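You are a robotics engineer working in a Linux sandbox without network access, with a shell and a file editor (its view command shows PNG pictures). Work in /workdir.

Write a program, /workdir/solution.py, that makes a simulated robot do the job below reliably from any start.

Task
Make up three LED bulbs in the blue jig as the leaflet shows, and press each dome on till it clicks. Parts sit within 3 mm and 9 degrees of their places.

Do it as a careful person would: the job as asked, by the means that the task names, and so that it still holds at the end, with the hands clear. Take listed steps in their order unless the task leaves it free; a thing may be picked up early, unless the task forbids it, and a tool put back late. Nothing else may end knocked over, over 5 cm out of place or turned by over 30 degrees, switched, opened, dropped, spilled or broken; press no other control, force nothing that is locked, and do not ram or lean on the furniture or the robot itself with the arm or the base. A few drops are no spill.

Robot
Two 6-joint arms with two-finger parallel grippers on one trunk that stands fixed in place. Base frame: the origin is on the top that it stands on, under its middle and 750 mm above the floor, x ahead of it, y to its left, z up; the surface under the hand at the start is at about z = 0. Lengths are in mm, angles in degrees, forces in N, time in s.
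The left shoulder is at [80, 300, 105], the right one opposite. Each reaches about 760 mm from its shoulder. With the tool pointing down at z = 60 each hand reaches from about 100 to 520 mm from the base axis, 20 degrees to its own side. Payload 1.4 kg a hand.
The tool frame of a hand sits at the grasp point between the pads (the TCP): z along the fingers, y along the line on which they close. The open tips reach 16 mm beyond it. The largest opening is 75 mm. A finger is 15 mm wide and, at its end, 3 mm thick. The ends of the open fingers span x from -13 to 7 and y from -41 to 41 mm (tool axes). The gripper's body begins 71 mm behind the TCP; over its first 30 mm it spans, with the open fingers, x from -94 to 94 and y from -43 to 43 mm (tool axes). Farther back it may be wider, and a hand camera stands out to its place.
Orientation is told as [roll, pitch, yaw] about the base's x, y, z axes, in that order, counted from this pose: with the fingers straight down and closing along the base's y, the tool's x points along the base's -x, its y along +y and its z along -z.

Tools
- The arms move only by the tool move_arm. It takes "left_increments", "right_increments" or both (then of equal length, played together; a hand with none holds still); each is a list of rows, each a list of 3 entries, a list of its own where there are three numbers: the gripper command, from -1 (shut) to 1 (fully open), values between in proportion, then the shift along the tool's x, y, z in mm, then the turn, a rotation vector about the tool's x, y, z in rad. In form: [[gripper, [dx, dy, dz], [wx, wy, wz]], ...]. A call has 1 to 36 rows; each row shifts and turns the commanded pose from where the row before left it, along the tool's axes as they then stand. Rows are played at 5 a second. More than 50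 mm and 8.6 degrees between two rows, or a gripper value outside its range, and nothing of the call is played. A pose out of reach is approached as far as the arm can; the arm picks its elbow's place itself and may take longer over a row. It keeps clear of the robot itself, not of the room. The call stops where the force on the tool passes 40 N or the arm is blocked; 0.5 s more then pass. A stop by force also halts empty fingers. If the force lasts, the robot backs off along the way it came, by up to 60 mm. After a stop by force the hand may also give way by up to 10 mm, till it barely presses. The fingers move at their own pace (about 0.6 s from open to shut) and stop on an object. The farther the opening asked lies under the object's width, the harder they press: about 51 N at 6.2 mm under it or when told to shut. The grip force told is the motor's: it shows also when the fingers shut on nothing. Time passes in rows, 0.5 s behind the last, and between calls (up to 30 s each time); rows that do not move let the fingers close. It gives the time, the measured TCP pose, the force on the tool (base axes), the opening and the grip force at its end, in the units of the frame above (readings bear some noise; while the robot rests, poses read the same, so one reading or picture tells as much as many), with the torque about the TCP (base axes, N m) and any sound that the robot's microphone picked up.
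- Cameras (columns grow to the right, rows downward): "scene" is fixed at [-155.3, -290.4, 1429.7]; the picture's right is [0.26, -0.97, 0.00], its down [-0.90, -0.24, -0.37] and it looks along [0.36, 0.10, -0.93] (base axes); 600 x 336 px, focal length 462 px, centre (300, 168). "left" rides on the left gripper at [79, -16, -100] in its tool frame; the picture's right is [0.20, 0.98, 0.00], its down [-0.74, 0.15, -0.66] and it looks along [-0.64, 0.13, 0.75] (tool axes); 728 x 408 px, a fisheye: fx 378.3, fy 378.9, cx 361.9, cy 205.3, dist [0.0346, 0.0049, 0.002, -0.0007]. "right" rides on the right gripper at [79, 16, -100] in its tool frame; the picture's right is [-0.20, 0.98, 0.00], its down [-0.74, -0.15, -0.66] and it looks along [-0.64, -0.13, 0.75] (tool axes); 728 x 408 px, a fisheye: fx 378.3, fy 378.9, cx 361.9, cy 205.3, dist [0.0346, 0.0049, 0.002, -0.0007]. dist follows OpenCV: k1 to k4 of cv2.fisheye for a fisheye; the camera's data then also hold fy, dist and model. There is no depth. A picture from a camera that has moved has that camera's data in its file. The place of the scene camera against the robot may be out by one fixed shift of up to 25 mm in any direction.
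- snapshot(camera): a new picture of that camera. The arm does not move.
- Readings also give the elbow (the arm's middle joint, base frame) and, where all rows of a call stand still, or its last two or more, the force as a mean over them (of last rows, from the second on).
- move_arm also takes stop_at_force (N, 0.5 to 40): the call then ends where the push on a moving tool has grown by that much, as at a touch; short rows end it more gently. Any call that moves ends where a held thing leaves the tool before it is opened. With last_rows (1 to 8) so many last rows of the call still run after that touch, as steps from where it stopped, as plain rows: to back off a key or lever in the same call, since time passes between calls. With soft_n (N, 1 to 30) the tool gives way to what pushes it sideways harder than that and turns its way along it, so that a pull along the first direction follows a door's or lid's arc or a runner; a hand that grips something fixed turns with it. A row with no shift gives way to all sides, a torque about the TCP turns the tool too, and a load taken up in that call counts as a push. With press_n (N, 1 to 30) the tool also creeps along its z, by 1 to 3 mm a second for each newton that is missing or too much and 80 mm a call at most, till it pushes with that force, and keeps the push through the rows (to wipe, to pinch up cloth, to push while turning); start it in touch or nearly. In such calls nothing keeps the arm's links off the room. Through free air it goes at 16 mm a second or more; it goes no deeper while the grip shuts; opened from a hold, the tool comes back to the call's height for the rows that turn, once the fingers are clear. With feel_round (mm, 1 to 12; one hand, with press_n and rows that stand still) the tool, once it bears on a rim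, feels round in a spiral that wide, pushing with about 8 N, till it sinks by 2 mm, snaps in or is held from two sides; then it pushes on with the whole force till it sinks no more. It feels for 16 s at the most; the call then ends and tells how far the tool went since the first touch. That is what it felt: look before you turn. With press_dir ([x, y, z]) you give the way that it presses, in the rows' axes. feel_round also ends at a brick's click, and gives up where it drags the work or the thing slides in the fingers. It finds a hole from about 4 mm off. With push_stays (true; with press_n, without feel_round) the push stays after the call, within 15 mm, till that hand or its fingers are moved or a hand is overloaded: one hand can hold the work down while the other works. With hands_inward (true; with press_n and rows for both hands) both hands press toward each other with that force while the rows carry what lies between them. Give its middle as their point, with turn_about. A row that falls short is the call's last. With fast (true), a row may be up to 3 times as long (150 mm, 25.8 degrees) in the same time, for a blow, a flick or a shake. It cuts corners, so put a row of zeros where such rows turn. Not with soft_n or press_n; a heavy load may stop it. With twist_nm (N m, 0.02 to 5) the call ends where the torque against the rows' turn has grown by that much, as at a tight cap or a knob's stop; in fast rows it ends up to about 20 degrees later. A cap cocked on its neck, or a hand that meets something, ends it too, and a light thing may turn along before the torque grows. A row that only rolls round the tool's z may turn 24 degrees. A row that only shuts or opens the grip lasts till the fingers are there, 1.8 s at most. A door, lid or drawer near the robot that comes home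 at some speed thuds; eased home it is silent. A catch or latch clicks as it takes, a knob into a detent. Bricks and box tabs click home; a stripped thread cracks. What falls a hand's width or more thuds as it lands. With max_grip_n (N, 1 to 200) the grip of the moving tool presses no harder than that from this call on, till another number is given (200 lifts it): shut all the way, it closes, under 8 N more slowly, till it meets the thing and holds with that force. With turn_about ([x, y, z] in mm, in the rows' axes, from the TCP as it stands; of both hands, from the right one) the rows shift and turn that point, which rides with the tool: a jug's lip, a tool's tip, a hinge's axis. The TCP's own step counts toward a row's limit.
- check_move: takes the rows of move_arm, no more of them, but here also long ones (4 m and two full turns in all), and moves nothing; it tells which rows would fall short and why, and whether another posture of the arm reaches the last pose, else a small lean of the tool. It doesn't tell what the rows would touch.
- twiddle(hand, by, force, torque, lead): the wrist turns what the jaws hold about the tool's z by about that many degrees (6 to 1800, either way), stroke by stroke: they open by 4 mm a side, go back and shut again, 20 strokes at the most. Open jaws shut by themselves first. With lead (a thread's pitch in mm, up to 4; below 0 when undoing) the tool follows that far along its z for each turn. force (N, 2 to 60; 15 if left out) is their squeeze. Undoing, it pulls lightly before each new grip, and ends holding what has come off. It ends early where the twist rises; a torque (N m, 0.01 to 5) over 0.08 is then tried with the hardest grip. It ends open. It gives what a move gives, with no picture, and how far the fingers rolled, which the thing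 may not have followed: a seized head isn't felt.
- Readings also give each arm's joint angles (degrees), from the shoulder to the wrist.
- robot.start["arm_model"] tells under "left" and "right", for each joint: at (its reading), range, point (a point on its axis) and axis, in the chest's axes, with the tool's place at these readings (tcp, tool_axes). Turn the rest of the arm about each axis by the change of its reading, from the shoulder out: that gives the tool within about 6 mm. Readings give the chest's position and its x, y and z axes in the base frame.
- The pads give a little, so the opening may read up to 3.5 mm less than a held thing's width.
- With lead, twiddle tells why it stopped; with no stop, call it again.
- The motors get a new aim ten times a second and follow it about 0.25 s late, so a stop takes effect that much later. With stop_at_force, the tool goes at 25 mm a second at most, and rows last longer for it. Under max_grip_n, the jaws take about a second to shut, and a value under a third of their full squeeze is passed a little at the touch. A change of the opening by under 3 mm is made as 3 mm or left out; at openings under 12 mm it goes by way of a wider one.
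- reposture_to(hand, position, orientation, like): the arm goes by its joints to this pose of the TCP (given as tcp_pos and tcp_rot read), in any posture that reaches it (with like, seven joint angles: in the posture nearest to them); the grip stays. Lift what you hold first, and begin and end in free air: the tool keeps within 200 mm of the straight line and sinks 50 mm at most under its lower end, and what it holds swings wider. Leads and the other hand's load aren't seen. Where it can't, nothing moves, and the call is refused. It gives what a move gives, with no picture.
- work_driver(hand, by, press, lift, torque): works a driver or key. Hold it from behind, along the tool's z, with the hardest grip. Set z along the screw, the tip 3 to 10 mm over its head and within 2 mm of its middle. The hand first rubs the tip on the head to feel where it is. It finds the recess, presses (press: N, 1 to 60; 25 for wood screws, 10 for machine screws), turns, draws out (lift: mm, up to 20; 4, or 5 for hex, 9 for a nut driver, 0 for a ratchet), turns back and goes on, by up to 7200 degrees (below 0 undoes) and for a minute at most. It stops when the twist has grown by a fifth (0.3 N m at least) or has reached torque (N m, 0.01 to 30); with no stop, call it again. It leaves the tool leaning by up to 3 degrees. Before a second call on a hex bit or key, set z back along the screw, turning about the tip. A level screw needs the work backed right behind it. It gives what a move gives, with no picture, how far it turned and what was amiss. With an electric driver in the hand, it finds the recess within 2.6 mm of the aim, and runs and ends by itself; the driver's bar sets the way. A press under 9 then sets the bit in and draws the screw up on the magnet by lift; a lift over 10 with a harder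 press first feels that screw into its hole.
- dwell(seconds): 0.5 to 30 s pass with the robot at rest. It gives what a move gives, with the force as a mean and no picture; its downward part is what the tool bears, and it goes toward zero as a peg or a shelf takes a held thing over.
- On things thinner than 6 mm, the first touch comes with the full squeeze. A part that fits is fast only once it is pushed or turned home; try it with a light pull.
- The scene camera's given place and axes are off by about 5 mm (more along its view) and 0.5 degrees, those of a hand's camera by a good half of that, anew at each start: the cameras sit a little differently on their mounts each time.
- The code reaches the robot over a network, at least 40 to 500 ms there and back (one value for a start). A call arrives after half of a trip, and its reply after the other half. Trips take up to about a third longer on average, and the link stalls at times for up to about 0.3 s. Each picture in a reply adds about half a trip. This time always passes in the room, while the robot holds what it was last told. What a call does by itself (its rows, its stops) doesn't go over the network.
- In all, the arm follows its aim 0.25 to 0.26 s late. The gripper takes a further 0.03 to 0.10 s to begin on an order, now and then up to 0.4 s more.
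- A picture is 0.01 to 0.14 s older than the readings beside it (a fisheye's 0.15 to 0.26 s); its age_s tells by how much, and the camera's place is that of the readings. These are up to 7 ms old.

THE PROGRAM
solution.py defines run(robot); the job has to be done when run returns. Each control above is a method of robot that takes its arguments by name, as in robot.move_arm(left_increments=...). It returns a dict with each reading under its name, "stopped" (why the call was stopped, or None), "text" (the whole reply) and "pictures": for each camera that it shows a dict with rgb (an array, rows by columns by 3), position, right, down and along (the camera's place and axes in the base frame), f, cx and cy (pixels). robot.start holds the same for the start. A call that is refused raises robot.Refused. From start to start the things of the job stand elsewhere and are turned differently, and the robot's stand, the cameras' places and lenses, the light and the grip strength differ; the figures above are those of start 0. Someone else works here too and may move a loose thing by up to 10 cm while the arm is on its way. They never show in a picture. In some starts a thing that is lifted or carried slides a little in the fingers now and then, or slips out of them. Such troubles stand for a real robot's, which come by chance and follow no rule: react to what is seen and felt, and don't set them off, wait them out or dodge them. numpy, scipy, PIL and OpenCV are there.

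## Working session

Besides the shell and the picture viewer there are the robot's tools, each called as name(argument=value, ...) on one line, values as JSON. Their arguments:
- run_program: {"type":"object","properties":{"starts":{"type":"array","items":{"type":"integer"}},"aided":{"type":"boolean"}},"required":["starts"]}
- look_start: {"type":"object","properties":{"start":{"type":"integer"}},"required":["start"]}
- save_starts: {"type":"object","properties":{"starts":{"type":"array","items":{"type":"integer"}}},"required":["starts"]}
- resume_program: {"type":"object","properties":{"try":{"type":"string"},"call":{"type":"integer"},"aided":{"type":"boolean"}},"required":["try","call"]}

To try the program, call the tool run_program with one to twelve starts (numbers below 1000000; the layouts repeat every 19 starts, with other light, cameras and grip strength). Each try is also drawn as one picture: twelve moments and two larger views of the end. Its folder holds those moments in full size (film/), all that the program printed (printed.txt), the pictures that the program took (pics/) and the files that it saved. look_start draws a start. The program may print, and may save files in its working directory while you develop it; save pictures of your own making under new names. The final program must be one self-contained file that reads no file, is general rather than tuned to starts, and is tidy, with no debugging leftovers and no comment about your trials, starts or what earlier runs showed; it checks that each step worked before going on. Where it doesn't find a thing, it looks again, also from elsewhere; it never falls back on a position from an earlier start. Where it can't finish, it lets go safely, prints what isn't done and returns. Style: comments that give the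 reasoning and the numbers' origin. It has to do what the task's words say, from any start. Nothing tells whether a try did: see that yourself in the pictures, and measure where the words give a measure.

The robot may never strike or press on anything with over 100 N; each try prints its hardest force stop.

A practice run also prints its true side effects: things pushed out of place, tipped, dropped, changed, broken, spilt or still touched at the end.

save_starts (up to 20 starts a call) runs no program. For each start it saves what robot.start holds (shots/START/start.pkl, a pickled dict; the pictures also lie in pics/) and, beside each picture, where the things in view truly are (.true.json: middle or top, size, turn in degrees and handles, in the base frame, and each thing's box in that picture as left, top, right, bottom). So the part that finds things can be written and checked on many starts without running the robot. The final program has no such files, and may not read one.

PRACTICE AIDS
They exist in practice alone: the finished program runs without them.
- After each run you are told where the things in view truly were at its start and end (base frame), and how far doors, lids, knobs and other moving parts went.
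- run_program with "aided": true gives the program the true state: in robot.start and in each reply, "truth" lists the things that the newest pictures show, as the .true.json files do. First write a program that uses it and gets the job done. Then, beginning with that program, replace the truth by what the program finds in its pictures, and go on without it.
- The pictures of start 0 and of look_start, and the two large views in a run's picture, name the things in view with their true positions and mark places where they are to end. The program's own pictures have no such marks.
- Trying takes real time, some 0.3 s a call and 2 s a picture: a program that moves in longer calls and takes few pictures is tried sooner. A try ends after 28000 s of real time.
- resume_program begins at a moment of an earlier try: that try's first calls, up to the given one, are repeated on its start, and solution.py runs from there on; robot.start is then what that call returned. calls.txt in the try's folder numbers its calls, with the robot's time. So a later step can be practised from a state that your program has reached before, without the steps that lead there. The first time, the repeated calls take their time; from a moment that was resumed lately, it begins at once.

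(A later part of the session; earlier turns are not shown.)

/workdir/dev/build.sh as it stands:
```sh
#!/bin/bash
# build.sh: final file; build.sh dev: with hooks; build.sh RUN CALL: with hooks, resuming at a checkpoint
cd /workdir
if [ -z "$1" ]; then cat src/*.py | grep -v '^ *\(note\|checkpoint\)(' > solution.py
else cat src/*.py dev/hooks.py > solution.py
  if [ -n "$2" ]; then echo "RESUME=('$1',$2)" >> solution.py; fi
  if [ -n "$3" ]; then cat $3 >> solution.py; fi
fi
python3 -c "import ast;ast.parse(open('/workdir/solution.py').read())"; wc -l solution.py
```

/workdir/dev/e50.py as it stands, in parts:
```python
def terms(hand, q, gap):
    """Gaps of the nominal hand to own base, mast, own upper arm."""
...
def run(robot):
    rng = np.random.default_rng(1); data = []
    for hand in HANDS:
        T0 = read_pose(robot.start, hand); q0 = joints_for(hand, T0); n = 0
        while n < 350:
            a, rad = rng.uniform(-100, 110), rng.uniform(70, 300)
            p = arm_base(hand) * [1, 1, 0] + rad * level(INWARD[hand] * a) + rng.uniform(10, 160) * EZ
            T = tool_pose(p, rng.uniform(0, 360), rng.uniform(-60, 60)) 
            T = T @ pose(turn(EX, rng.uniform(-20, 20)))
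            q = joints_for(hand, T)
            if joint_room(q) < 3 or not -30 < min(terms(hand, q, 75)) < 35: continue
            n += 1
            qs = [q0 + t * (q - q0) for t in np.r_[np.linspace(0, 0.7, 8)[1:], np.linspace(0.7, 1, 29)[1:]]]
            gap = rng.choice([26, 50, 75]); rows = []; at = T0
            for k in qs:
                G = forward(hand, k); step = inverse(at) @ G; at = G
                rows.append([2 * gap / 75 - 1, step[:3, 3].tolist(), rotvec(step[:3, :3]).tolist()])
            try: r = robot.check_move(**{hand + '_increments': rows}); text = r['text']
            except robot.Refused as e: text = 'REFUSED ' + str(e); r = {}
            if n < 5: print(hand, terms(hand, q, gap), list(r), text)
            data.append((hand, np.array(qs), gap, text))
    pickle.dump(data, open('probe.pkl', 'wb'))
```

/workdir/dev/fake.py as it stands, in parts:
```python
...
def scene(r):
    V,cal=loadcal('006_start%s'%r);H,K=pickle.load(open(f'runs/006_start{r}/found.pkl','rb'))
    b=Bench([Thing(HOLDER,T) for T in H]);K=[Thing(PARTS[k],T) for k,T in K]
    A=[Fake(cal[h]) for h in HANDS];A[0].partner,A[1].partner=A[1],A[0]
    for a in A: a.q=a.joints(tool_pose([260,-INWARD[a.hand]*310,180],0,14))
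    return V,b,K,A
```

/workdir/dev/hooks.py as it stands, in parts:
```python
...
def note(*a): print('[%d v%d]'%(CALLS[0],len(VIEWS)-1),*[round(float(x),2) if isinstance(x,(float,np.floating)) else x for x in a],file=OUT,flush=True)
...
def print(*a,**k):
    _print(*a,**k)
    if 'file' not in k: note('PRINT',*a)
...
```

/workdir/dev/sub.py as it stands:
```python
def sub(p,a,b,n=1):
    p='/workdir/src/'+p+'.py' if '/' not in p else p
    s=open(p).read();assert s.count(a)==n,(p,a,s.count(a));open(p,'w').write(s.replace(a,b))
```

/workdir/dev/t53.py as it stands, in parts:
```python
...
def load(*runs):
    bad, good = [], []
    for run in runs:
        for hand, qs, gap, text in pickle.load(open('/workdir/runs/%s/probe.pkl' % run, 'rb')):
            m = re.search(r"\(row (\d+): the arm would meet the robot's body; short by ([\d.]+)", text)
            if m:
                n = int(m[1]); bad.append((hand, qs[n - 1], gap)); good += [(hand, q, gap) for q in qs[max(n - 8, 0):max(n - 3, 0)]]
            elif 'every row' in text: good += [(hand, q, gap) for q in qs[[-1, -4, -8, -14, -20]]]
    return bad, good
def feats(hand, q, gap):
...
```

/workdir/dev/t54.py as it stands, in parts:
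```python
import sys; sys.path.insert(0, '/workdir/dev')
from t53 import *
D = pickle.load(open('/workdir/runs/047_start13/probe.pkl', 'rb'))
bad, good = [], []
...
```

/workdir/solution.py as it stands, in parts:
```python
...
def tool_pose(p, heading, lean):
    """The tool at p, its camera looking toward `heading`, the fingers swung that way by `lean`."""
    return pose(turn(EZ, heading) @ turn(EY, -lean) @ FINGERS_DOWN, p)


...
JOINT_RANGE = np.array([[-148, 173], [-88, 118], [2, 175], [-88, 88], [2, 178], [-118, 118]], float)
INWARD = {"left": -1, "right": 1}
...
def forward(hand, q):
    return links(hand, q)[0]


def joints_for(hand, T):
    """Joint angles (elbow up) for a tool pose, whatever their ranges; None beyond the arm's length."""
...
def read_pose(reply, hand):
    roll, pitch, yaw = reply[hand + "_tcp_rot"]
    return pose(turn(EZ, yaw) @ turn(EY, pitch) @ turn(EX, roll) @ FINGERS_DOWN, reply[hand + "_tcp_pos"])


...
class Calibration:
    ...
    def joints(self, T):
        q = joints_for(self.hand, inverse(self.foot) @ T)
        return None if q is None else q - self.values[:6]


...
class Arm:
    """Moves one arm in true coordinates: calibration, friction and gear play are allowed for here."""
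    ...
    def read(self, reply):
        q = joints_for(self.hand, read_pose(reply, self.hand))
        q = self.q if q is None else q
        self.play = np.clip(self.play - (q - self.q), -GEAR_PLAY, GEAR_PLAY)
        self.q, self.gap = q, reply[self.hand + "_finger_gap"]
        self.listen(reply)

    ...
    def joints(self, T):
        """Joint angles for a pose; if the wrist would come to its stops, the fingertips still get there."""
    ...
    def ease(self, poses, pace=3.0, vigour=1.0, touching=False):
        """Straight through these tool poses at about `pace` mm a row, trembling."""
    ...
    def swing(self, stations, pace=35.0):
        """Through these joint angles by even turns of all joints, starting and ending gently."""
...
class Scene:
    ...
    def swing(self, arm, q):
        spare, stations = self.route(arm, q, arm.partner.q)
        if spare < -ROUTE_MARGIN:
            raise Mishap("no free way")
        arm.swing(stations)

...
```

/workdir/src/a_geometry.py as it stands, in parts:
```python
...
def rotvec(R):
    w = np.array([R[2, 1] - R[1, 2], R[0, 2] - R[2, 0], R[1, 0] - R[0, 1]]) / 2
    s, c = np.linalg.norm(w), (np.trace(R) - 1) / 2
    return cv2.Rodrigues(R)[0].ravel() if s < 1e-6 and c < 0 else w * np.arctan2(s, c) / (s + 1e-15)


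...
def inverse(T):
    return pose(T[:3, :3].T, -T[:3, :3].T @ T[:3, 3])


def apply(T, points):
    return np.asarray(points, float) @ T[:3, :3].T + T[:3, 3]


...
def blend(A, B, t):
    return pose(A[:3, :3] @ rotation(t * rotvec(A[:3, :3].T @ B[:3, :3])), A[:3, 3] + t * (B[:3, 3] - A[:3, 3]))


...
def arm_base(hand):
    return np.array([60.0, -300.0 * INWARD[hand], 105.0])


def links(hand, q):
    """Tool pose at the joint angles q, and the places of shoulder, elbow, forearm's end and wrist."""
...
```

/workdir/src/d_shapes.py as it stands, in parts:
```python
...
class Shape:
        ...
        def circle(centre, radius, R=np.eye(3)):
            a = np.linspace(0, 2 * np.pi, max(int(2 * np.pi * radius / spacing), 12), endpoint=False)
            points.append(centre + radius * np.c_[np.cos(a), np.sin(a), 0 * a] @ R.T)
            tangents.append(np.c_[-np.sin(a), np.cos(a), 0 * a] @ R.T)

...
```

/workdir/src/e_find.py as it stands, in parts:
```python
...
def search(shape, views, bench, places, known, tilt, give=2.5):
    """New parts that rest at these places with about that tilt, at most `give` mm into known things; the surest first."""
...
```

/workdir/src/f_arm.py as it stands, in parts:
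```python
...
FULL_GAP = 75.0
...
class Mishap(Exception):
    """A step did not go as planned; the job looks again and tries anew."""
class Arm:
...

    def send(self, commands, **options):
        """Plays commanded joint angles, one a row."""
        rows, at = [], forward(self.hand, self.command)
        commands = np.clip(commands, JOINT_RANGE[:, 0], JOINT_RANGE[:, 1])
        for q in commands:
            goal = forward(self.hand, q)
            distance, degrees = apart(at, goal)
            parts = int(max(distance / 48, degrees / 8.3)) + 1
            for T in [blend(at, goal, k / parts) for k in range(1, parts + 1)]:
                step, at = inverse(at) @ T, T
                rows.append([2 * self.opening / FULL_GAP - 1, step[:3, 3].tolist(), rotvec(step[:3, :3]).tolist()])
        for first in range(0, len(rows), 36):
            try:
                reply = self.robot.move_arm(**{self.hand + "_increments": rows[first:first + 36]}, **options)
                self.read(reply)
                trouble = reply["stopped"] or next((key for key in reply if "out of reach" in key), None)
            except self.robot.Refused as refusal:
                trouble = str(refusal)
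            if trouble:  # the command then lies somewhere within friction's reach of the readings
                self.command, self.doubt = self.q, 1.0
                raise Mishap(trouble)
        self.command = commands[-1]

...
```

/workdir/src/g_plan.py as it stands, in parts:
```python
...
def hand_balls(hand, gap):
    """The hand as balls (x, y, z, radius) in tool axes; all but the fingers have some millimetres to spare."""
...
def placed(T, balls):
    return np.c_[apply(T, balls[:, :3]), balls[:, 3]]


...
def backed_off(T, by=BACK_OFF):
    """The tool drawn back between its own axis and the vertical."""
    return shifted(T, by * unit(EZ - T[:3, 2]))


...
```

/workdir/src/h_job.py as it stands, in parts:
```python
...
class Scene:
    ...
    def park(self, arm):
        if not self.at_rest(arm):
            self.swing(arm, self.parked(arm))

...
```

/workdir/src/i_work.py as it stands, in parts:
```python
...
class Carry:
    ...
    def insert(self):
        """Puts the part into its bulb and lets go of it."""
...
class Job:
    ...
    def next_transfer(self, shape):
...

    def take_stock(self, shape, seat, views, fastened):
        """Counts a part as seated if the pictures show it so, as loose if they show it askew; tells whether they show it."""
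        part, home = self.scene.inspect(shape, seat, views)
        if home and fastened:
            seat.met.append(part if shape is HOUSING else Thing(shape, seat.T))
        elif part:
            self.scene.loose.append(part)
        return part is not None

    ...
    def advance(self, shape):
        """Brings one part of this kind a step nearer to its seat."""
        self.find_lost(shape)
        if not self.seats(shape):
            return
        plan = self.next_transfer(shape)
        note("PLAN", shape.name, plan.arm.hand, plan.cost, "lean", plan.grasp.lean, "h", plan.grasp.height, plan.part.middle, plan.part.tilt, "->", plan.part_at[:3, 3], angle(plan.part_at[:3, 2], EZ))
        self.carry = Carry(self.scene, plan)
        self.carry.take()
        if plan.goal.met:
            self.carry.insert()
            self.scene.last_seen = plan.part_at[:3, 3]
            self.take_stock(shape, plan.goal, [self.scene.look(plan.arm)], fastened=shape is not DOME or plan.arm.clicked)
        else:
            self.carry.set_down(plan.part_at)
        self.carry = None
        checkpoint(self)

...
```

View /tmp/p.png

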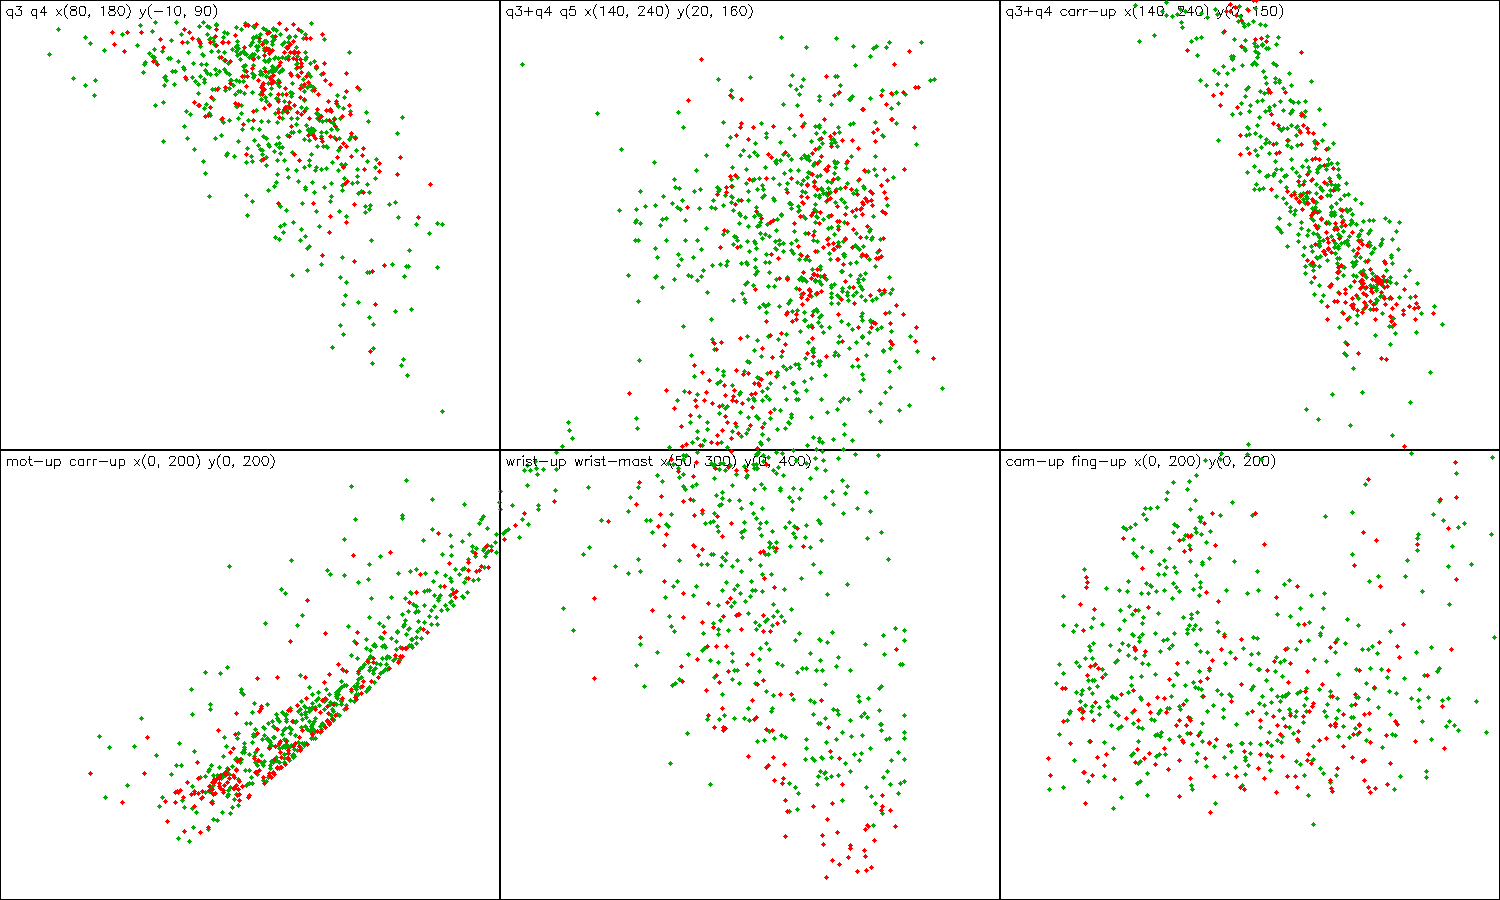

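```bash
cd /workdir && python3 - <<'EOF'
s = open('dev/e50.py').read()
s = s.replace("""        T0 = read_pose(robot.start, hand); q0 = joints_for(hand, T0); n = 0
        while n < 350:""", """        arm = Arm(robot, hand); T = tool_pose([290, -300 * INWARD[hand], 170], 0, 5)
        arm.swing([arm.calibration.joints(T)])
        for _ in range(8): arm.ease([T])
        print(arm.q - arm.command)
        q0 = arm.command; T0 = forward(hand, q0); n = 0
        while n < 600:""")
s = s.replace("if n < 5:", "if n < 0:").replace("-30 < min(terms(hand, q, 75)) < 35", "-45 < min(terms(hand, q, 75)) < 45")
open('dev/e50.py', 'w').write(s)
EOF
cat src/*.py dev/hooks.py dev/e50.py > solution.py; python3 -c "import ast;ast.parse(open('/workdir/solution.py').read())"
```

```text
(no output)
```

run_program(starts=[13], aided=true)

```text
start 13: the program ran to its end; ended at 264 s after 1218 calls; force stops 0; side effects: none; picture: runs/048_start13/film.png
truly, at the start (base frame, mm): bulb housing middle [392.0, 87.0, 45.0], turned 99.0 degrees; green driver board middle [444.0, -162.0, 26.0], turned -61.0 degrees; yellow-dotted lamp plate middle [304.0, -400.0, 26.0], turned -90.0 degrees; bulb housing middle [478.0, 119.0, 45.0], turned 169.0 degrees; green driver board middle [177.0, 152.0, 9.0], turned 122.0 degrees; yellow-dotted lamp plate middle [304.0, -475.0, 26.0], turned -90.0 degrees; bulb housing middle [278.0, 133.0, 45.0], turned 75.0 degrees; green driver board middle [461.0, 203.0, 26.0], turned -145.0 degrees; yellow-dotted lamp plate middle [304.0, -550.0, 26.0], turned -90.0 degrees; opal dome middle [409.0, -251.0, 35.0], turned -52.0 degrees; opal dome middle [350.0, -627.0, 35.0], turned 175.0 degrees; opal dome middle [489.0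, -531.0, 35.0], turned 111.0 degrees; bulb job board middle [359.0, -190.0, 19.0], turned -90.0 degrees; blue bulb jig middle [314.0, -190.0, 35.0], turned -90.0 degrees; bulb leaflet middle [628.0, -158.0, 133.0], turned -90.0 degrees; fan job board middle [244.0, -190.0, -187.0], turned -90.0 degrees
truly, at the end (base frame, mm): bulb housing middle [392.0, 87.0, 45.0], turned 99.0 degrees; green driver board middle [444.0, -162.0, 26.0], turned -61.0 degrees; yellow-dotted lamp plate middle [304.0, -400.0, 26.0], turned -90.0 degrees; bulb housing middle [478.0, 119.0, 45.0], turned 169.0 degrees; green driver board middle [177.0, 152.0, 9.0], turned 122.0 degrees; yellow-dotted lamp plate middle [304.0, -475.0, 26.0], turned -90.0 degrees; bulb housing middle [278.0, 133.0, 45.0], turned 75.0 degrees; green driver board middle [461.0, 203.0, 26.0], turned -145.0 degrees; yellow-dotted lamp plate middle [304.0, -550.0, 26.0], turned -90.0 degrees; opal dome middle [409.0, -251.0, 35.0], turned -52.0 degrees; opal dome middle [350.0, -627.0, 35.0], turned 175.0 degrees; opal dome middle [489.0, -531.0, 35.0], turned 111.0 degrees; blue bulb jig middle [314.0, -190.0, 35.0], turned -90.0 degrees; bulb job board middle [359.0, -190.0, 19.0], turned -90.0 degrees; bulb leaflet middle [628.0, -158.0, 133.0], turned -90.0 degrees; wound stator middle [154.0, -395.0, -121.0], turned -70.0 degrees
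[ 0.01  0.04 -0.04  0.04  0.01  0.13]
[ 0.03 -0.07  0.04 -0.12  0.01  0.09]
```

```bash
cd /workdir && sed -i 's/047_start13/048_start13/' dev/t52.py dev/t53.py dev/t54.py && python3 dev/t52.py | cut -c1-150 | head -24 && python3 dev/t53.py | head -21 && python3 dev/t54.py
```

```text
Counter({'every row is in reach': 885, "row : the arm would meet the robot's body": 315})
315 885
40 left [-129.4   -0.1  150.2   41.8   47.3   53.9] 50 4.0 30 [(40, 223), (343, 226), (51, 223)] [ -8.1 130.1  71.6]
38 left [ 82.7  -5.4 147.1  46.5 123.3 -99.8] 50 3.0 33 [(38, 204), (46, 226), (52, 204)] [  42.9 -120.8   53.2]
35 right [-72.9 -28.7 151.5  45.   89.4 100.3] 50 3.0 32 [(35, 204), (350, 204), (40, 204)] [   9.9 -124.8   80.7]
34 right [-92.7   2.3 134.5  64.6  75.7  39.4] 26 4.0 29 [(34, 220), (350, 220), (37, 220)] [  18.8 -122.7  102. ]
33 left [ 59.6 -11.1 131.5  70.   84.3  43.1] 26 3.0 29 [(33, 223), (62, 220), (35, 223)] [  46.5 -108.8  140.1]
33 left [-141.3   12.   135.6   66.1   59.1   32.5] 26 4.0 35 [(33, 223), (326, 223), (37, 223)] [-63.8 105.6  93.5]
31 left [-83.2  10.4 131.6  67.2  74.7  20.5] 26 4.0 9 [(39, 223), (338, 227), (31, 227)] [ 87.2  98.7 168.4]
31 right [ 45.4  -0.1 137.2  65.1  73.7  63.7] 75 3.0 33 [(39, 220), (31, 227), (42, 216)] [ 11.5 206.5 161.1]
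30 left [ 43.8  -7.  156.9  33.8  41.2  93. ] 50 3.0 33 [(30, 207), (32, 10), (52, 226)] [  46.7 -111.    27.3]
29 right [ 60.4  -3.8 132.2  68.1  90.4  59.7] 50 3.0 20 [(40, 220), (29, 227), (42, 220)] [-34.5 186.4 152.4]
29 left [ 82.7 -12.1 137.9  60.2  99.9  63.9] 26 3.0 28 [(33, 223), (29, 220), (35, 223)] [ -21.4 -197.7   91.1]
29 right [-76.   -3.7 134.4  65.9  82.6  26.9] 50 4.0 30 [(29, 220), (312, 227), (31, 220)] [  28.4 -115.4  111. ]
28 left [-108.3  -11.3  134.4   72.9   75.9   57.2] 75 4.0 25 [(28, 173), (337, 223), (31, 223)] [ 10.8  97.2 114.4]
27 right [ 34.1   3.3 138.   63.4  69.3  44.9] 50 4.0 16 [(27, 220), (77, 227), (31, 220)] [68.9 95.  97.6]
27 right [ 34.9   2.8 155.6  37.2  39.3  68.5] 26 7.0 22 [(27, 204), (49, 9), (53, 226)] [66.1 96.9  5.4]
25 left [-74.9 -16.1 135.5  65.1  99.1  45.4] 26 5.0 20 [(25, 223), (323, 227), (28, 223)] [ 23.  110.5 128.8]
25 left [ 93.9 -21.1 137.9  70.1  90.9 -89.7] 75 6.0 24 [(25, 212), (33, 207), (28, 212)] [   1.1 -111.4  133.4]
24 left [-89.3  11.7 137.7  66.6  59.4  34.1] 26 2.0 20 [(24, 223), (338, 223), (28, 223)] [ 44.9 105.   94.6]
22 left [-60.4 -23.8 144.1  59.5 101.  -68.5] 50 3.0 32 [(22, 220), (337, 220), (25, 216)] [  5.8 111.5 115. ]
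21 left [-62.7 -31.5 148.8  58.2 130.3 100.6] 50 7.0 34 [(21, 219), (337, 226), (25, 219)] [ 19.6 109.7 100.3]
21 left [-100.    -5.3  131.4   76.9   76.4   23.2] 26 9.0 7 [(22, 223), (324, 227), (21, 223)] [-12.7 104.9 141.4]
21 right [ 73.2  18.6 124.5  71.   80.1  32.1] 50 3.0 30 [(47, 11), (21, 219), (61, 220)] [ -1.9 217.8  66.9]
fing-base    min good    30  1%    53  bad below: 0  below+8: 0
fing-mast    min good    18  1%    45  bad below: 2  below+8: 6
fing-up      min good    16  1%    39  bad below: 0  below+8: 0
fing-fore    min good   152  1%   161  bad below: 0  below+8: 1
carr-base    min good    25  1%    47  bad below: 0  below+8: 1
carr-mast    min good    -3  1%    30  bad below: 2  below+8: 2
carr-up      min good     7  1%    30  bad below: 0  below+8: 1
carr-fore    min good   112  1%   120  bad below: 0  below+8: 2
mot-base     min good    49  1%    82  bad below: 0  below+8: 0
mot-mast     min good    -2  1%    43  bad below: 2  below+8: 3
mot-up       min good    30  1%    66  bad below: 0  below+8: 0
mot-fore     min good    35  1%    36  bad below: 0  below+8: 315
cam-base     min good    26  1%    40  bad below: 0  below+8: 0
cam-mast     min good    15  1%    56  bad below: 0  below+8: 0
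cam-up       min good     4  1%    21  bad below: 0  below+8: 0
cam-fore     min good    42  1%    51  bad below: 0  below+8: 6
wrist-base   min good   102  1%   138  bad below: 1  below+8: 1
wrist-mast   min good    35  1%    67  bad below: 4  below+8: 12
wrist-up     min good    84  1%   122  bad below: 1  below+8: 1
[1. 1. 1. 1.]
right [ 60.  -4. 132.  68.  90.  60.] 50 [('mot-fore', 1), ('carr-fore', 36), ('fing-fore', 38)]
```

```bash
cd /workdir && cat > dev/t55.py <<'EOF'
import sys; sys.path.insert(0, '/workdir/dev')
from t53 import *
D = pickle.load(open('/workdir/runs/048_start13/probe.pkl', 'rb'))
bad, good = [], []
for hand, qs, gap, text in D:
    m = re.search(r"\(row (\d+): the arm would meet the robot's body; short by ([\d.]+)", text)
    if m: bad.append((hand, qs[int(m[1]) - 1], gap))
    else: good += [(hand, q, gap) for q in qs[-28::3]]
def pts(hand, q, gap):
    T, L = links(hand, q); b = placed(T, hand_balls(hand, gap))[:227, :3]
    if hand == 'right': b = b * [1, -1, 1]
    return b
G = np.vstack([pts(*g) for g in good])
im = np.full((1000, 1600, 3), 255, np.uint8)
for k, z in enumerate(range(0, 240, 30)):
    x0, y0 = 400 * (k % 4), 500 * (k // 4)
    def px(p): return (x0 + (p[..., 0] + 130).astype(int), y0 + (480 - p[..., 1]).astype(int))
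    g = G[(G[:, 2] >= z) & (G[:, 2] < z + 30) & (abs(G[:, 0] - 70) < 198) & (G[:, 1] > -15) & (G[:, 1] < 478)]
    u, v = px(g); im[v, u] = (0, 150, 0)
    cv2.rectangle(im, (x0, y0), (x0 + 399, y0 + 499), (0, 0, 0)); cv2.putText(im, 'z %d' % z, (x0 + 5, y0 + 15), 0, 0.5, (0, 0, 0))
    for c, r in (((60, 300), 70), ((0, 0), 60)): cv2.circle(im, tuple(int(a) for a in px(np.array(c))), r, (255, 0, 0))
cv2.imwrite('/tmp/p.png', im)
EOF
python3 dev/t55.py
```

```text
(no output)
```

View /tmp/p.png

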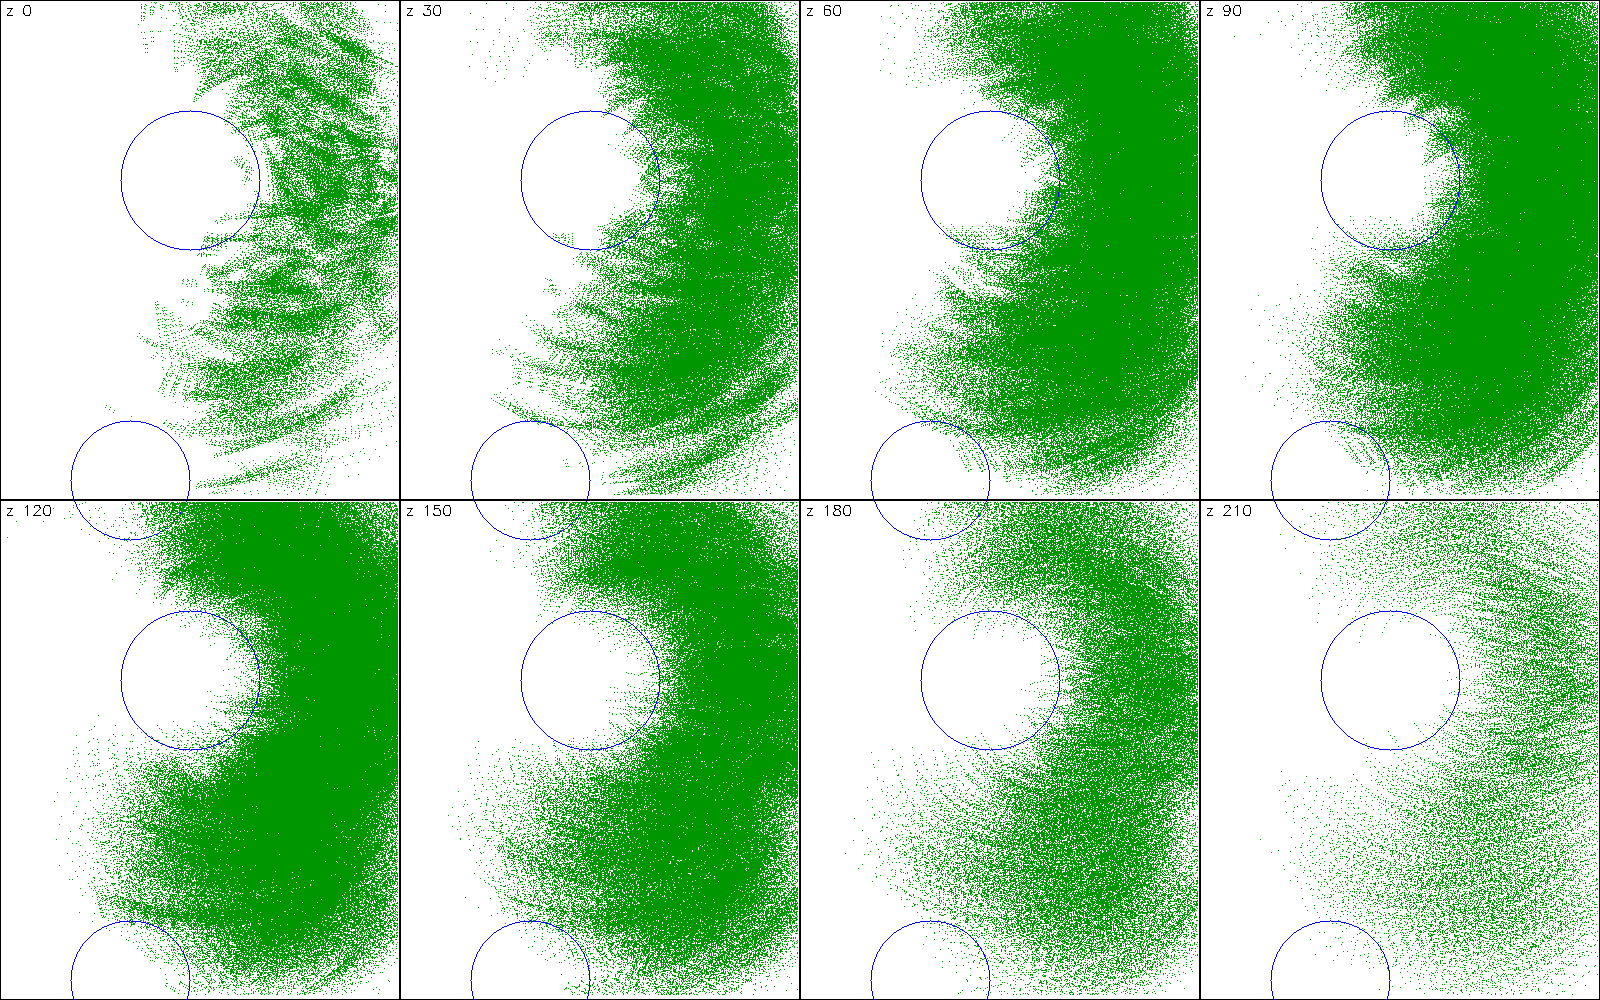

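```bash
cd /workdir && cat > dev/t56.py <<'EOF'
import sys; sys.path.insert(0, '/workdir/dev')
from t53 import *
D = pickle.load(open('/workdir/runs/048_start13/probe.pkl', 'rb'))
bad, good = [], []
for hand, qs, gap, text in D:
    m = re.search(r"\(row (\d+): the arm would meet the robot's body; short by ([\d.]+)", text)
    if m: bad.append((hand, qs[int(m[1]) - 1], gap))
    else: good += [(hand, q, gap) for q in qs[-28::2]]
def pts(hand, q, gap):
    T, L = links(hand, q); b = arm_base(hand)
    P = np.r_[np.linspace(b * [1, 1, 0], b, 20), np.linspace(L[0], L[1], 40)]
    P = apply(inverse(T), P)
    return P * [1, INWARD[hand], 1]
G = np.vstack([pts(*g) for g in good])
im = np.full((800, 1600, 3), 255, np.uint8)
HB = hand_balls('right', 75)
for k, z in enumerate(range(40, -200, -30)):
    x0, y0 = 400 * (k % 4), 400 * (k // 4)
    def px(p): return (x0 + (p[..., 0] + 220).astype(int), y0 + (200 - p[..., 1]).astype(int))
    g = G[(G[:, 2] <= z) & (G[:, 2] > z - 30) & (abs(G[:, 0] + 20) < 198) & (abs(G[:, 1]) < 198)]
    u, v = px(g); im[v, u] = (0, 150, 0)
    cv2.rectangle(im, (x0, y0), (x0 + 399, y0 + 399), (0, 0, 0)); cv2.putText(im, 'z %d..%d' % (z, z - 30), (x0 + 5, y0 + 15), 0, 0.5, (0, 0, 0))
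    for b in HB:
        if abs(b[2] - z + 15) < 15 + b[3] * 0.5: cv2.circle(im, tuple(int(a) for a in px(b)), max(int(b[3]), 1), (255, 0, 0))
    for b in bad:
        if min(v for n, v in feats(*b).items() if 'mast' in n) < 110: continue
        P = pts(*b); p = P[np.argmin(np.linalg.norm((P - [-44, 0, -75]) * [1, 1, 1], axis=1))]
        if z - 30 < p[2] <= z: cv2.circle(im, tuple(int(a) for a in px(p)), 2, (0, 0, 255), -1)
cv2.imwrite('/tmp/p.png', im)
EOF
python3 dev/t56.py
```

```text
(no output)
```

View /tmp/p.png

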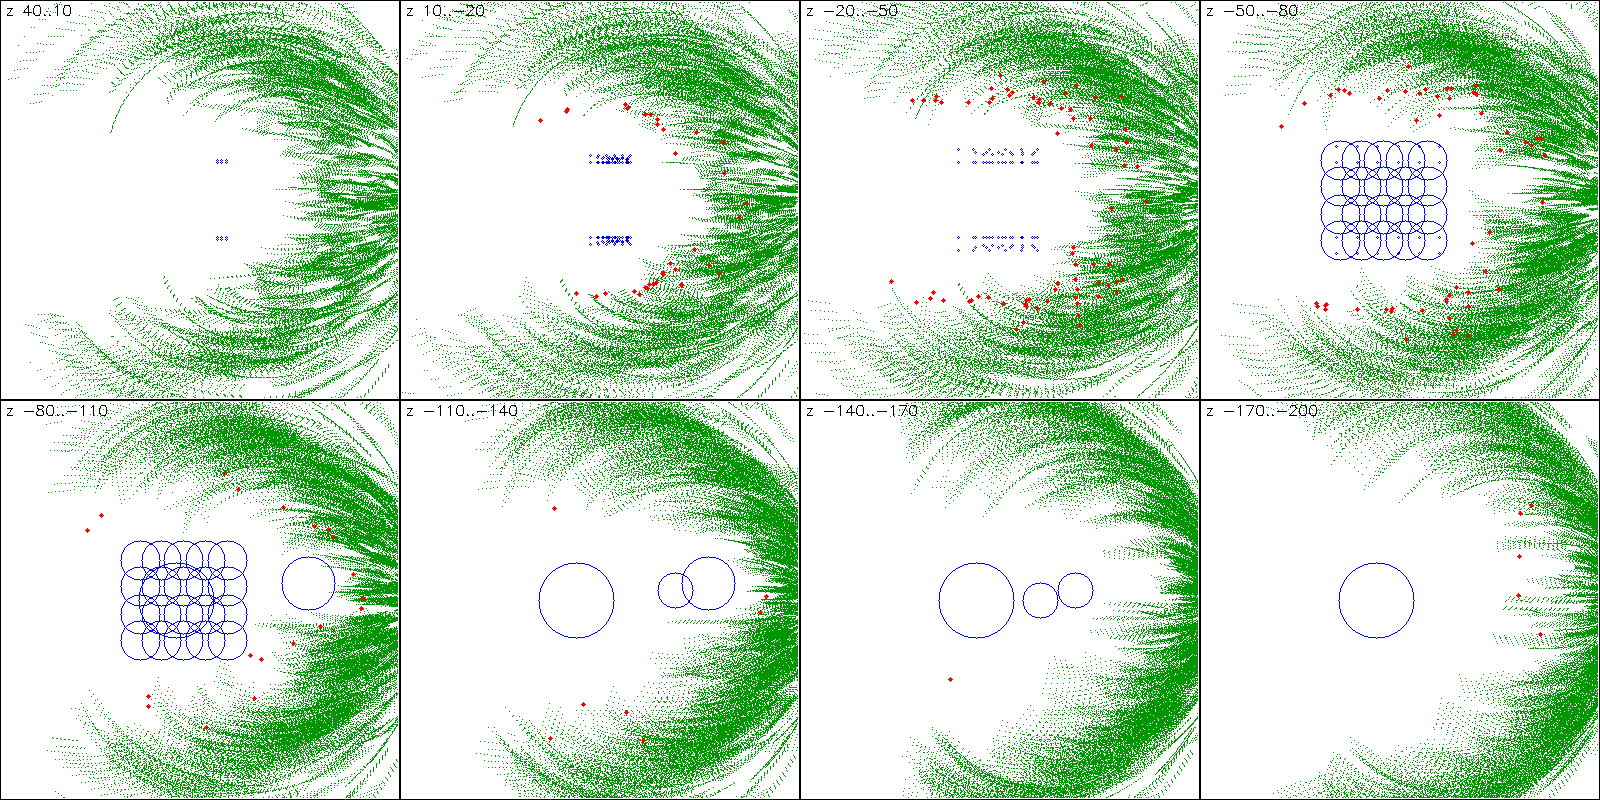

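```bash
cd /workdir && python3 - <<'EOF'
import sys; sys.path.insert(0, 'dev')
from sub import sub
sub('f_arm', '''    def send(self, commands, **options):
        """Plays commanded joint angles, one a row."""
''', '''    def row(self, A, B):
        step = inverse(A) @ B
        return [2 * self.opening / FULL_GAP - 1, step[:3, 3].tolist(), rotvec(step[:3, :3]).tolist()]

    def meets_body(self, T):
        """Asks the robot, without moving, whether its own body is in the way of a visit to the tool pose T."""
        # The robot judges by its readings, so the true angles are put to it as well. Bending the elbow by 2 more degrees
        # brings the hand about 12 mm nearer to the arm's base, which leaves room for the tremor and for corrections.
        visit = [self.calibration.joints(way) + offsets + [0, 0, 2, 0, 0, 0]
                 for offsets in (0, self.calibration.values[:6]) for way in (backed_off(T), T)]
        poses = [forward(self.hand, q) for q in [*np.linspace(self.command, visit[0], 20), *visit[1:]]]
        rows = [self.row(A, B) for A, B in zip(poses, poses[1:])]
        text = self.robot.check_move(**{self.hand + "_increments": rows})["text"]
        note("vet", self.hand, T[:3, 3], visit[1], text[:150])
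        return "robot's body" in text

    def send(self, commands, **options):
        """Plays commanded joint angles, one a row."""
''')
sub('f_arm', '''            for T in [blend(at, goal, k / parts) for k in range(1, parts + 1)]:
                step, at = inverse(at) @ T, T
                rows.append([2 * self.opening / FULL_GAP - 1, step[:3, 3].tolist(), rotvec(step[:3, :3]).tolist()])
''', '''            poses = [blend(at, goal, k / parts) for k in range(parts + 1)]
            rows, at = rows + [self.row(A, B) for A, B in zip(poses, poses[1:])], poses[-1]
''')
sub('i_work', '''    def take_stock(''', '''    def checked_transfer(self, shape):
        """The next transfer that the robot itself finds clear of its body; the planner's balls are too rough for that."""
        while True:
            plan = self.next_transfer(shape)
            self.scene.park(plan.arm.partner)
            barred = [T for T in (plan.take, plan.put) if plan.arm.meets_body(T)]
            if not barred:
                return plan
            self.scene.shunned += 2 * barred  # a pose that is shunned twice is ruled out

    def take_stock(''')
sub('i_work', '''        plan = self.next_transfer(shape)
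        note("PLAN"''', '''        plan = self.checked_transfer(shape)
        note("PLAN"''')
EOF
grep -n "def backed_off" -B3 -A4 src/g_plan.py; grep -n "BACK_OFF" src/*.py; sed -n 1,14p src/f_arm.py; python3 - <<'EOF'
import pickle
D = pickle.load(open('/workdir/runs/048_start13/probe.pkl', 'rb'))
print(max((t for *_, t in D), key=len))
EOF
```

```text
139-        return T @ tool_pose(self.height * EZ, heading, self.lean) @ pose(p=-PINCH)
140-
141-
142:def backed_off(T, by=BACK_OFF):
143-    """The tool drawn back between its own axis and the vertical."""
144-    return shifted(T, by * unit(EZ - T[:3, 2]))
145-
146-
src/g_plan.py:119:BACK_OFF = 42.0  # mm from the grasp at which the open tips are clear of any part
src/g_plan.py:142:def backed_off(T, by=BACK_OFF):
src/g_plan.py:159:    for way in (T, backed_off(T), shifted(T, lift * EZ), backed_off(T, BACK_OFF / 2)):


# ------------------------------------------------------------------ motion
# Friction holds each joint till its command leads by about half a degree, and then it slips by as much. A command
# that trembles from row to row by a little more than that keeps the joints sliding: they follow its mean, and a
# chamfer can guide a part. When the tremor fades they come to rest within about 0.1 degrees.

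TREMOR = np.array([0.38, 1.05, -1.05, 0.75, 0.6, 0.6])      # degrees; the signs make it nearly cancel at the fingertips
GEAR_PLAY = np.array([0.15, 0.02, 0.03, 0.04, 0.04, 0.04])  # degrees by which a link trails its motor
STIFFNESS = np.array([80.0, 80, 80, 10, 10, 10])            # N m per rad, from pressing the shut fingers on the board
FULL_GAP = 75.0
PINCH = np.array([1.5, 0.0, 9.0])  # the spot on the pads that meets a part's axis (tool axes)


right hand would fall short: row 6, 7, 8, 9, 10, 11, 12, 13, 14, 15, 16, 17, 18, 19, 20, 21, 22, 23, 24, 25, 26, 27, 28, 29, 30, 31, 32, 33, 34, 35 (row 6: the arm would meet the robot's body; short by 5.0 mm and 4.0 degrees; no clear posture reaches the last pose from here; it does with the tool turned by [-20.0, 14.0, -17.0] degrees about the base axes)
```

```bash
cd /workdir && python3 - <<'EOF'
import sys; sys.path.insert(0, 'dev')
from sub import sub
s = open('src/f_arm.py').read()
a, b = s.index('    def meets_body'), s.index('    def send(')
s = s[:a] + '''    def meets_body(self, visit):
        """Asks the robot, without moving, whether its own body is in the way of these tool poses."""
        # The robot judges by its readings, so the true angles are put to it as well. Bending the elbow by 2 more degrees
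        # brings the hand about 12 mm nearer to the arm's base, which leaves room for the tremor and for corrections.
        visit = np.clip([self.calibration.joints(T) + offsets + [0, 0, 2, 0, 0, 0]
                         for offsets in (0, self.calibration.values[:6]) for T in visit], *JOINT_RANGE.T)
        poses = [forward(self.hand, q) for q in [*np.linspace(self.command, visit[0], 20), *visit[1:]]]
        rows = [self.row(A, B) for A, B in zip(poses, poses[1:])]
        try:
            text = self.robot.check_move(**{self.hand + "_increments": rows})["text"]
        except self.robot.Refused as refusal:
            raise Mishap(str(refusal))
        note("vet", self.hand, poses[20][:3, 3], visit[1], text[:150])
        return "robot's body" in text

''' + s[b:]
s = s.replace("np.clip(commands, JOINT_RANGE[:, 0], JOINT_RANGE[:, 1])", "np.clip(commands, *JOINT_RANGE.T)")
open('src/f_arm.py', 'w').write(s)
sub('i_work', 'if plan.arm.meets_body(T)]', 'if plan.arm.meets_body([backed_off(T), T])]')
EOF
dev/build.sh dev && python3 dev/lint.py | head
```

```text
1978 solution.py
unused def rd
unused attr last
unused global JOB
['        note("vet", self.hand, poses[20][:3, 3], visit[1], text[:150])', '            note("    reach", nudge_from(T, self.tool), miss, self.command - self.q)', '        note("calibrated", *[arm.calibration.values for arm in self.arms])', '        note("found", *["%s %s t%d %.2f" % (part.shape.name[:2], part.middle.round(), part.tilt, part.sure) for part in self.loose])', '        note("confirm", part.shape.name, sure, seen.middle, seen.tilt)', '        note("spot", shape.name, near, *["%s t%d %.2f" % (part.middle.round(), part.tilt, part.sure) for part in found])', '            note("inspect", shape.name, sure, off, part.tilt)', '            note("pins",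 wrap(bearing(housing.T[:3, 0]) + degrees, 180), lead)', '        note("take", self.shape.name, arm.hand, self.plan.grasp.lean, part.middle, part.tilt, nudge_from(part.T, seen.T), sure)', '        note("gap", arm.gap, self.plan.grasp.width, nudge_from(T, arm.tool))', '        note("held", nudge_from(arm.held.T, inverse(arm.tool) @ part.T), np.array([pair[0] for pair in rated]))', '            note("  dip", nudge_from(T, self.part().T))', '                note("  push", k, len(twists), nudge_from(home, self.part().T))', '        note("  nest", nest.T[:2, 3] - home[:2, 3], np.array(support(nest, [view], [self.part()])))', '                note("  press", force, nudge_from(start, arm.tool), arm.clicked)', '        note("PLAN", shape.name, plan.arm.hand, plan.cost, "lean", plan.grasp.lean, "h", plan.grasp.height, plan.part.middle, plan.part.tilt, "->", plan.part_at[:3, 3], angle(plan.part_at[:3, 2], EZ))', '        checkpoint(self)', '                checkpoint(self)', 'import pickle,os,time,traceback', "NOW=[0];VIEWS=[];LOG=[];CALLS=[0];OUT=open('log.txt','w');TRUTH=[None];JOB=[None];RESUME=None", "def note(*a): print('[%d v%d]'%(CALLS[0],len(VIEWS)-1),*[round(float(x),2) if isinstance(x,(float,np.floating)) else x for x in a],file=OUT,flush=True)", "    if 'file' not in k: note('PRINT',*a)", '    v=_look(self,*a,**k);v.index=len(VIEWS);v.marks=[];v.truth=TRUTH[0];v.call=CALLS[0];VIEWS.append(v)', "        if len(r.start.get('pictures',{}))<3: s.start=dict(r.start,pictures=pickle.load(open('/workdir/shots/0/start.pkl','rb'))['pictures'])", "            CALLS[0]+=1;r=f(**k);s.last=r;NOW[0]=r.get('time');TRUTH[0]=r.get('truth')", "                if not key.startswith(('left_','right_','chest')) and 'joints allow' not in key and key not in('taken','time','stopped','text','pictures','truth','head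 pan, tilt'): note('KEY',key,r[key])", "            if r.get('stopped'): note('STOPPED',r['stopped'])", "def vdict(v): return dict(rgb=cv2.imencode('.png',v.rgb)[1],hand=v.hand,q=v.q,gap=v.gap,nudge=v.nudge,T=v.T,focal=v.focal,centre=v.centre,dist=v.dist,marks=v.marks,truth=v.truth,call=v.call)", "    pickle.dump(dict(views=[vdict(v) for v in VIEWS],cal={v.hand:(v.calibration.values,v.calibration.given_mount) for v in VIEWS},states=STATES,log=LOG),open('views.pkl','wb'))", 'def checkpoint(job):', '    STATES[CALLS[0]]=pickle.dumps(dict(vain={k.name:v for k,v in job.vain_searches.items()},n=len(VIEWS),holders=[th(t) for t in sc.bench.holders],loose=[th(t) for t in sc.loose],bulbs=[[th(t) for t in b] for b in sc.bulbs],views=[v.index for v in sc.views],', "    note('CHECKPOINT',CALLS[0],'cpu %.0f'%time.process_time(),'sim',NOW[0])", "    D=pickle.load(open('/workdir/runs/%s/views.pkl'%run,'rb'));S=pickle.loads(D['states'][call]);sc=job.scene;cal={}", "        v=View(dict(rgb=cv2.imdecode(d['rgb'],1),f=d['focal'][0],fy=d['focal'][1],cx=d['centre'][0],cy=d['centre'][1],dist=d['dist']),cal[d['hand']],d['q'],d['gap']);v.nudge=d['nudge'];v.place();v.index=i;v.marks=d['marks'];v.truth=d['truth'];v.call=d['call'];VIEWS.append(v)", "        note('CRASH',traceback.format_exc());raise"]
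```

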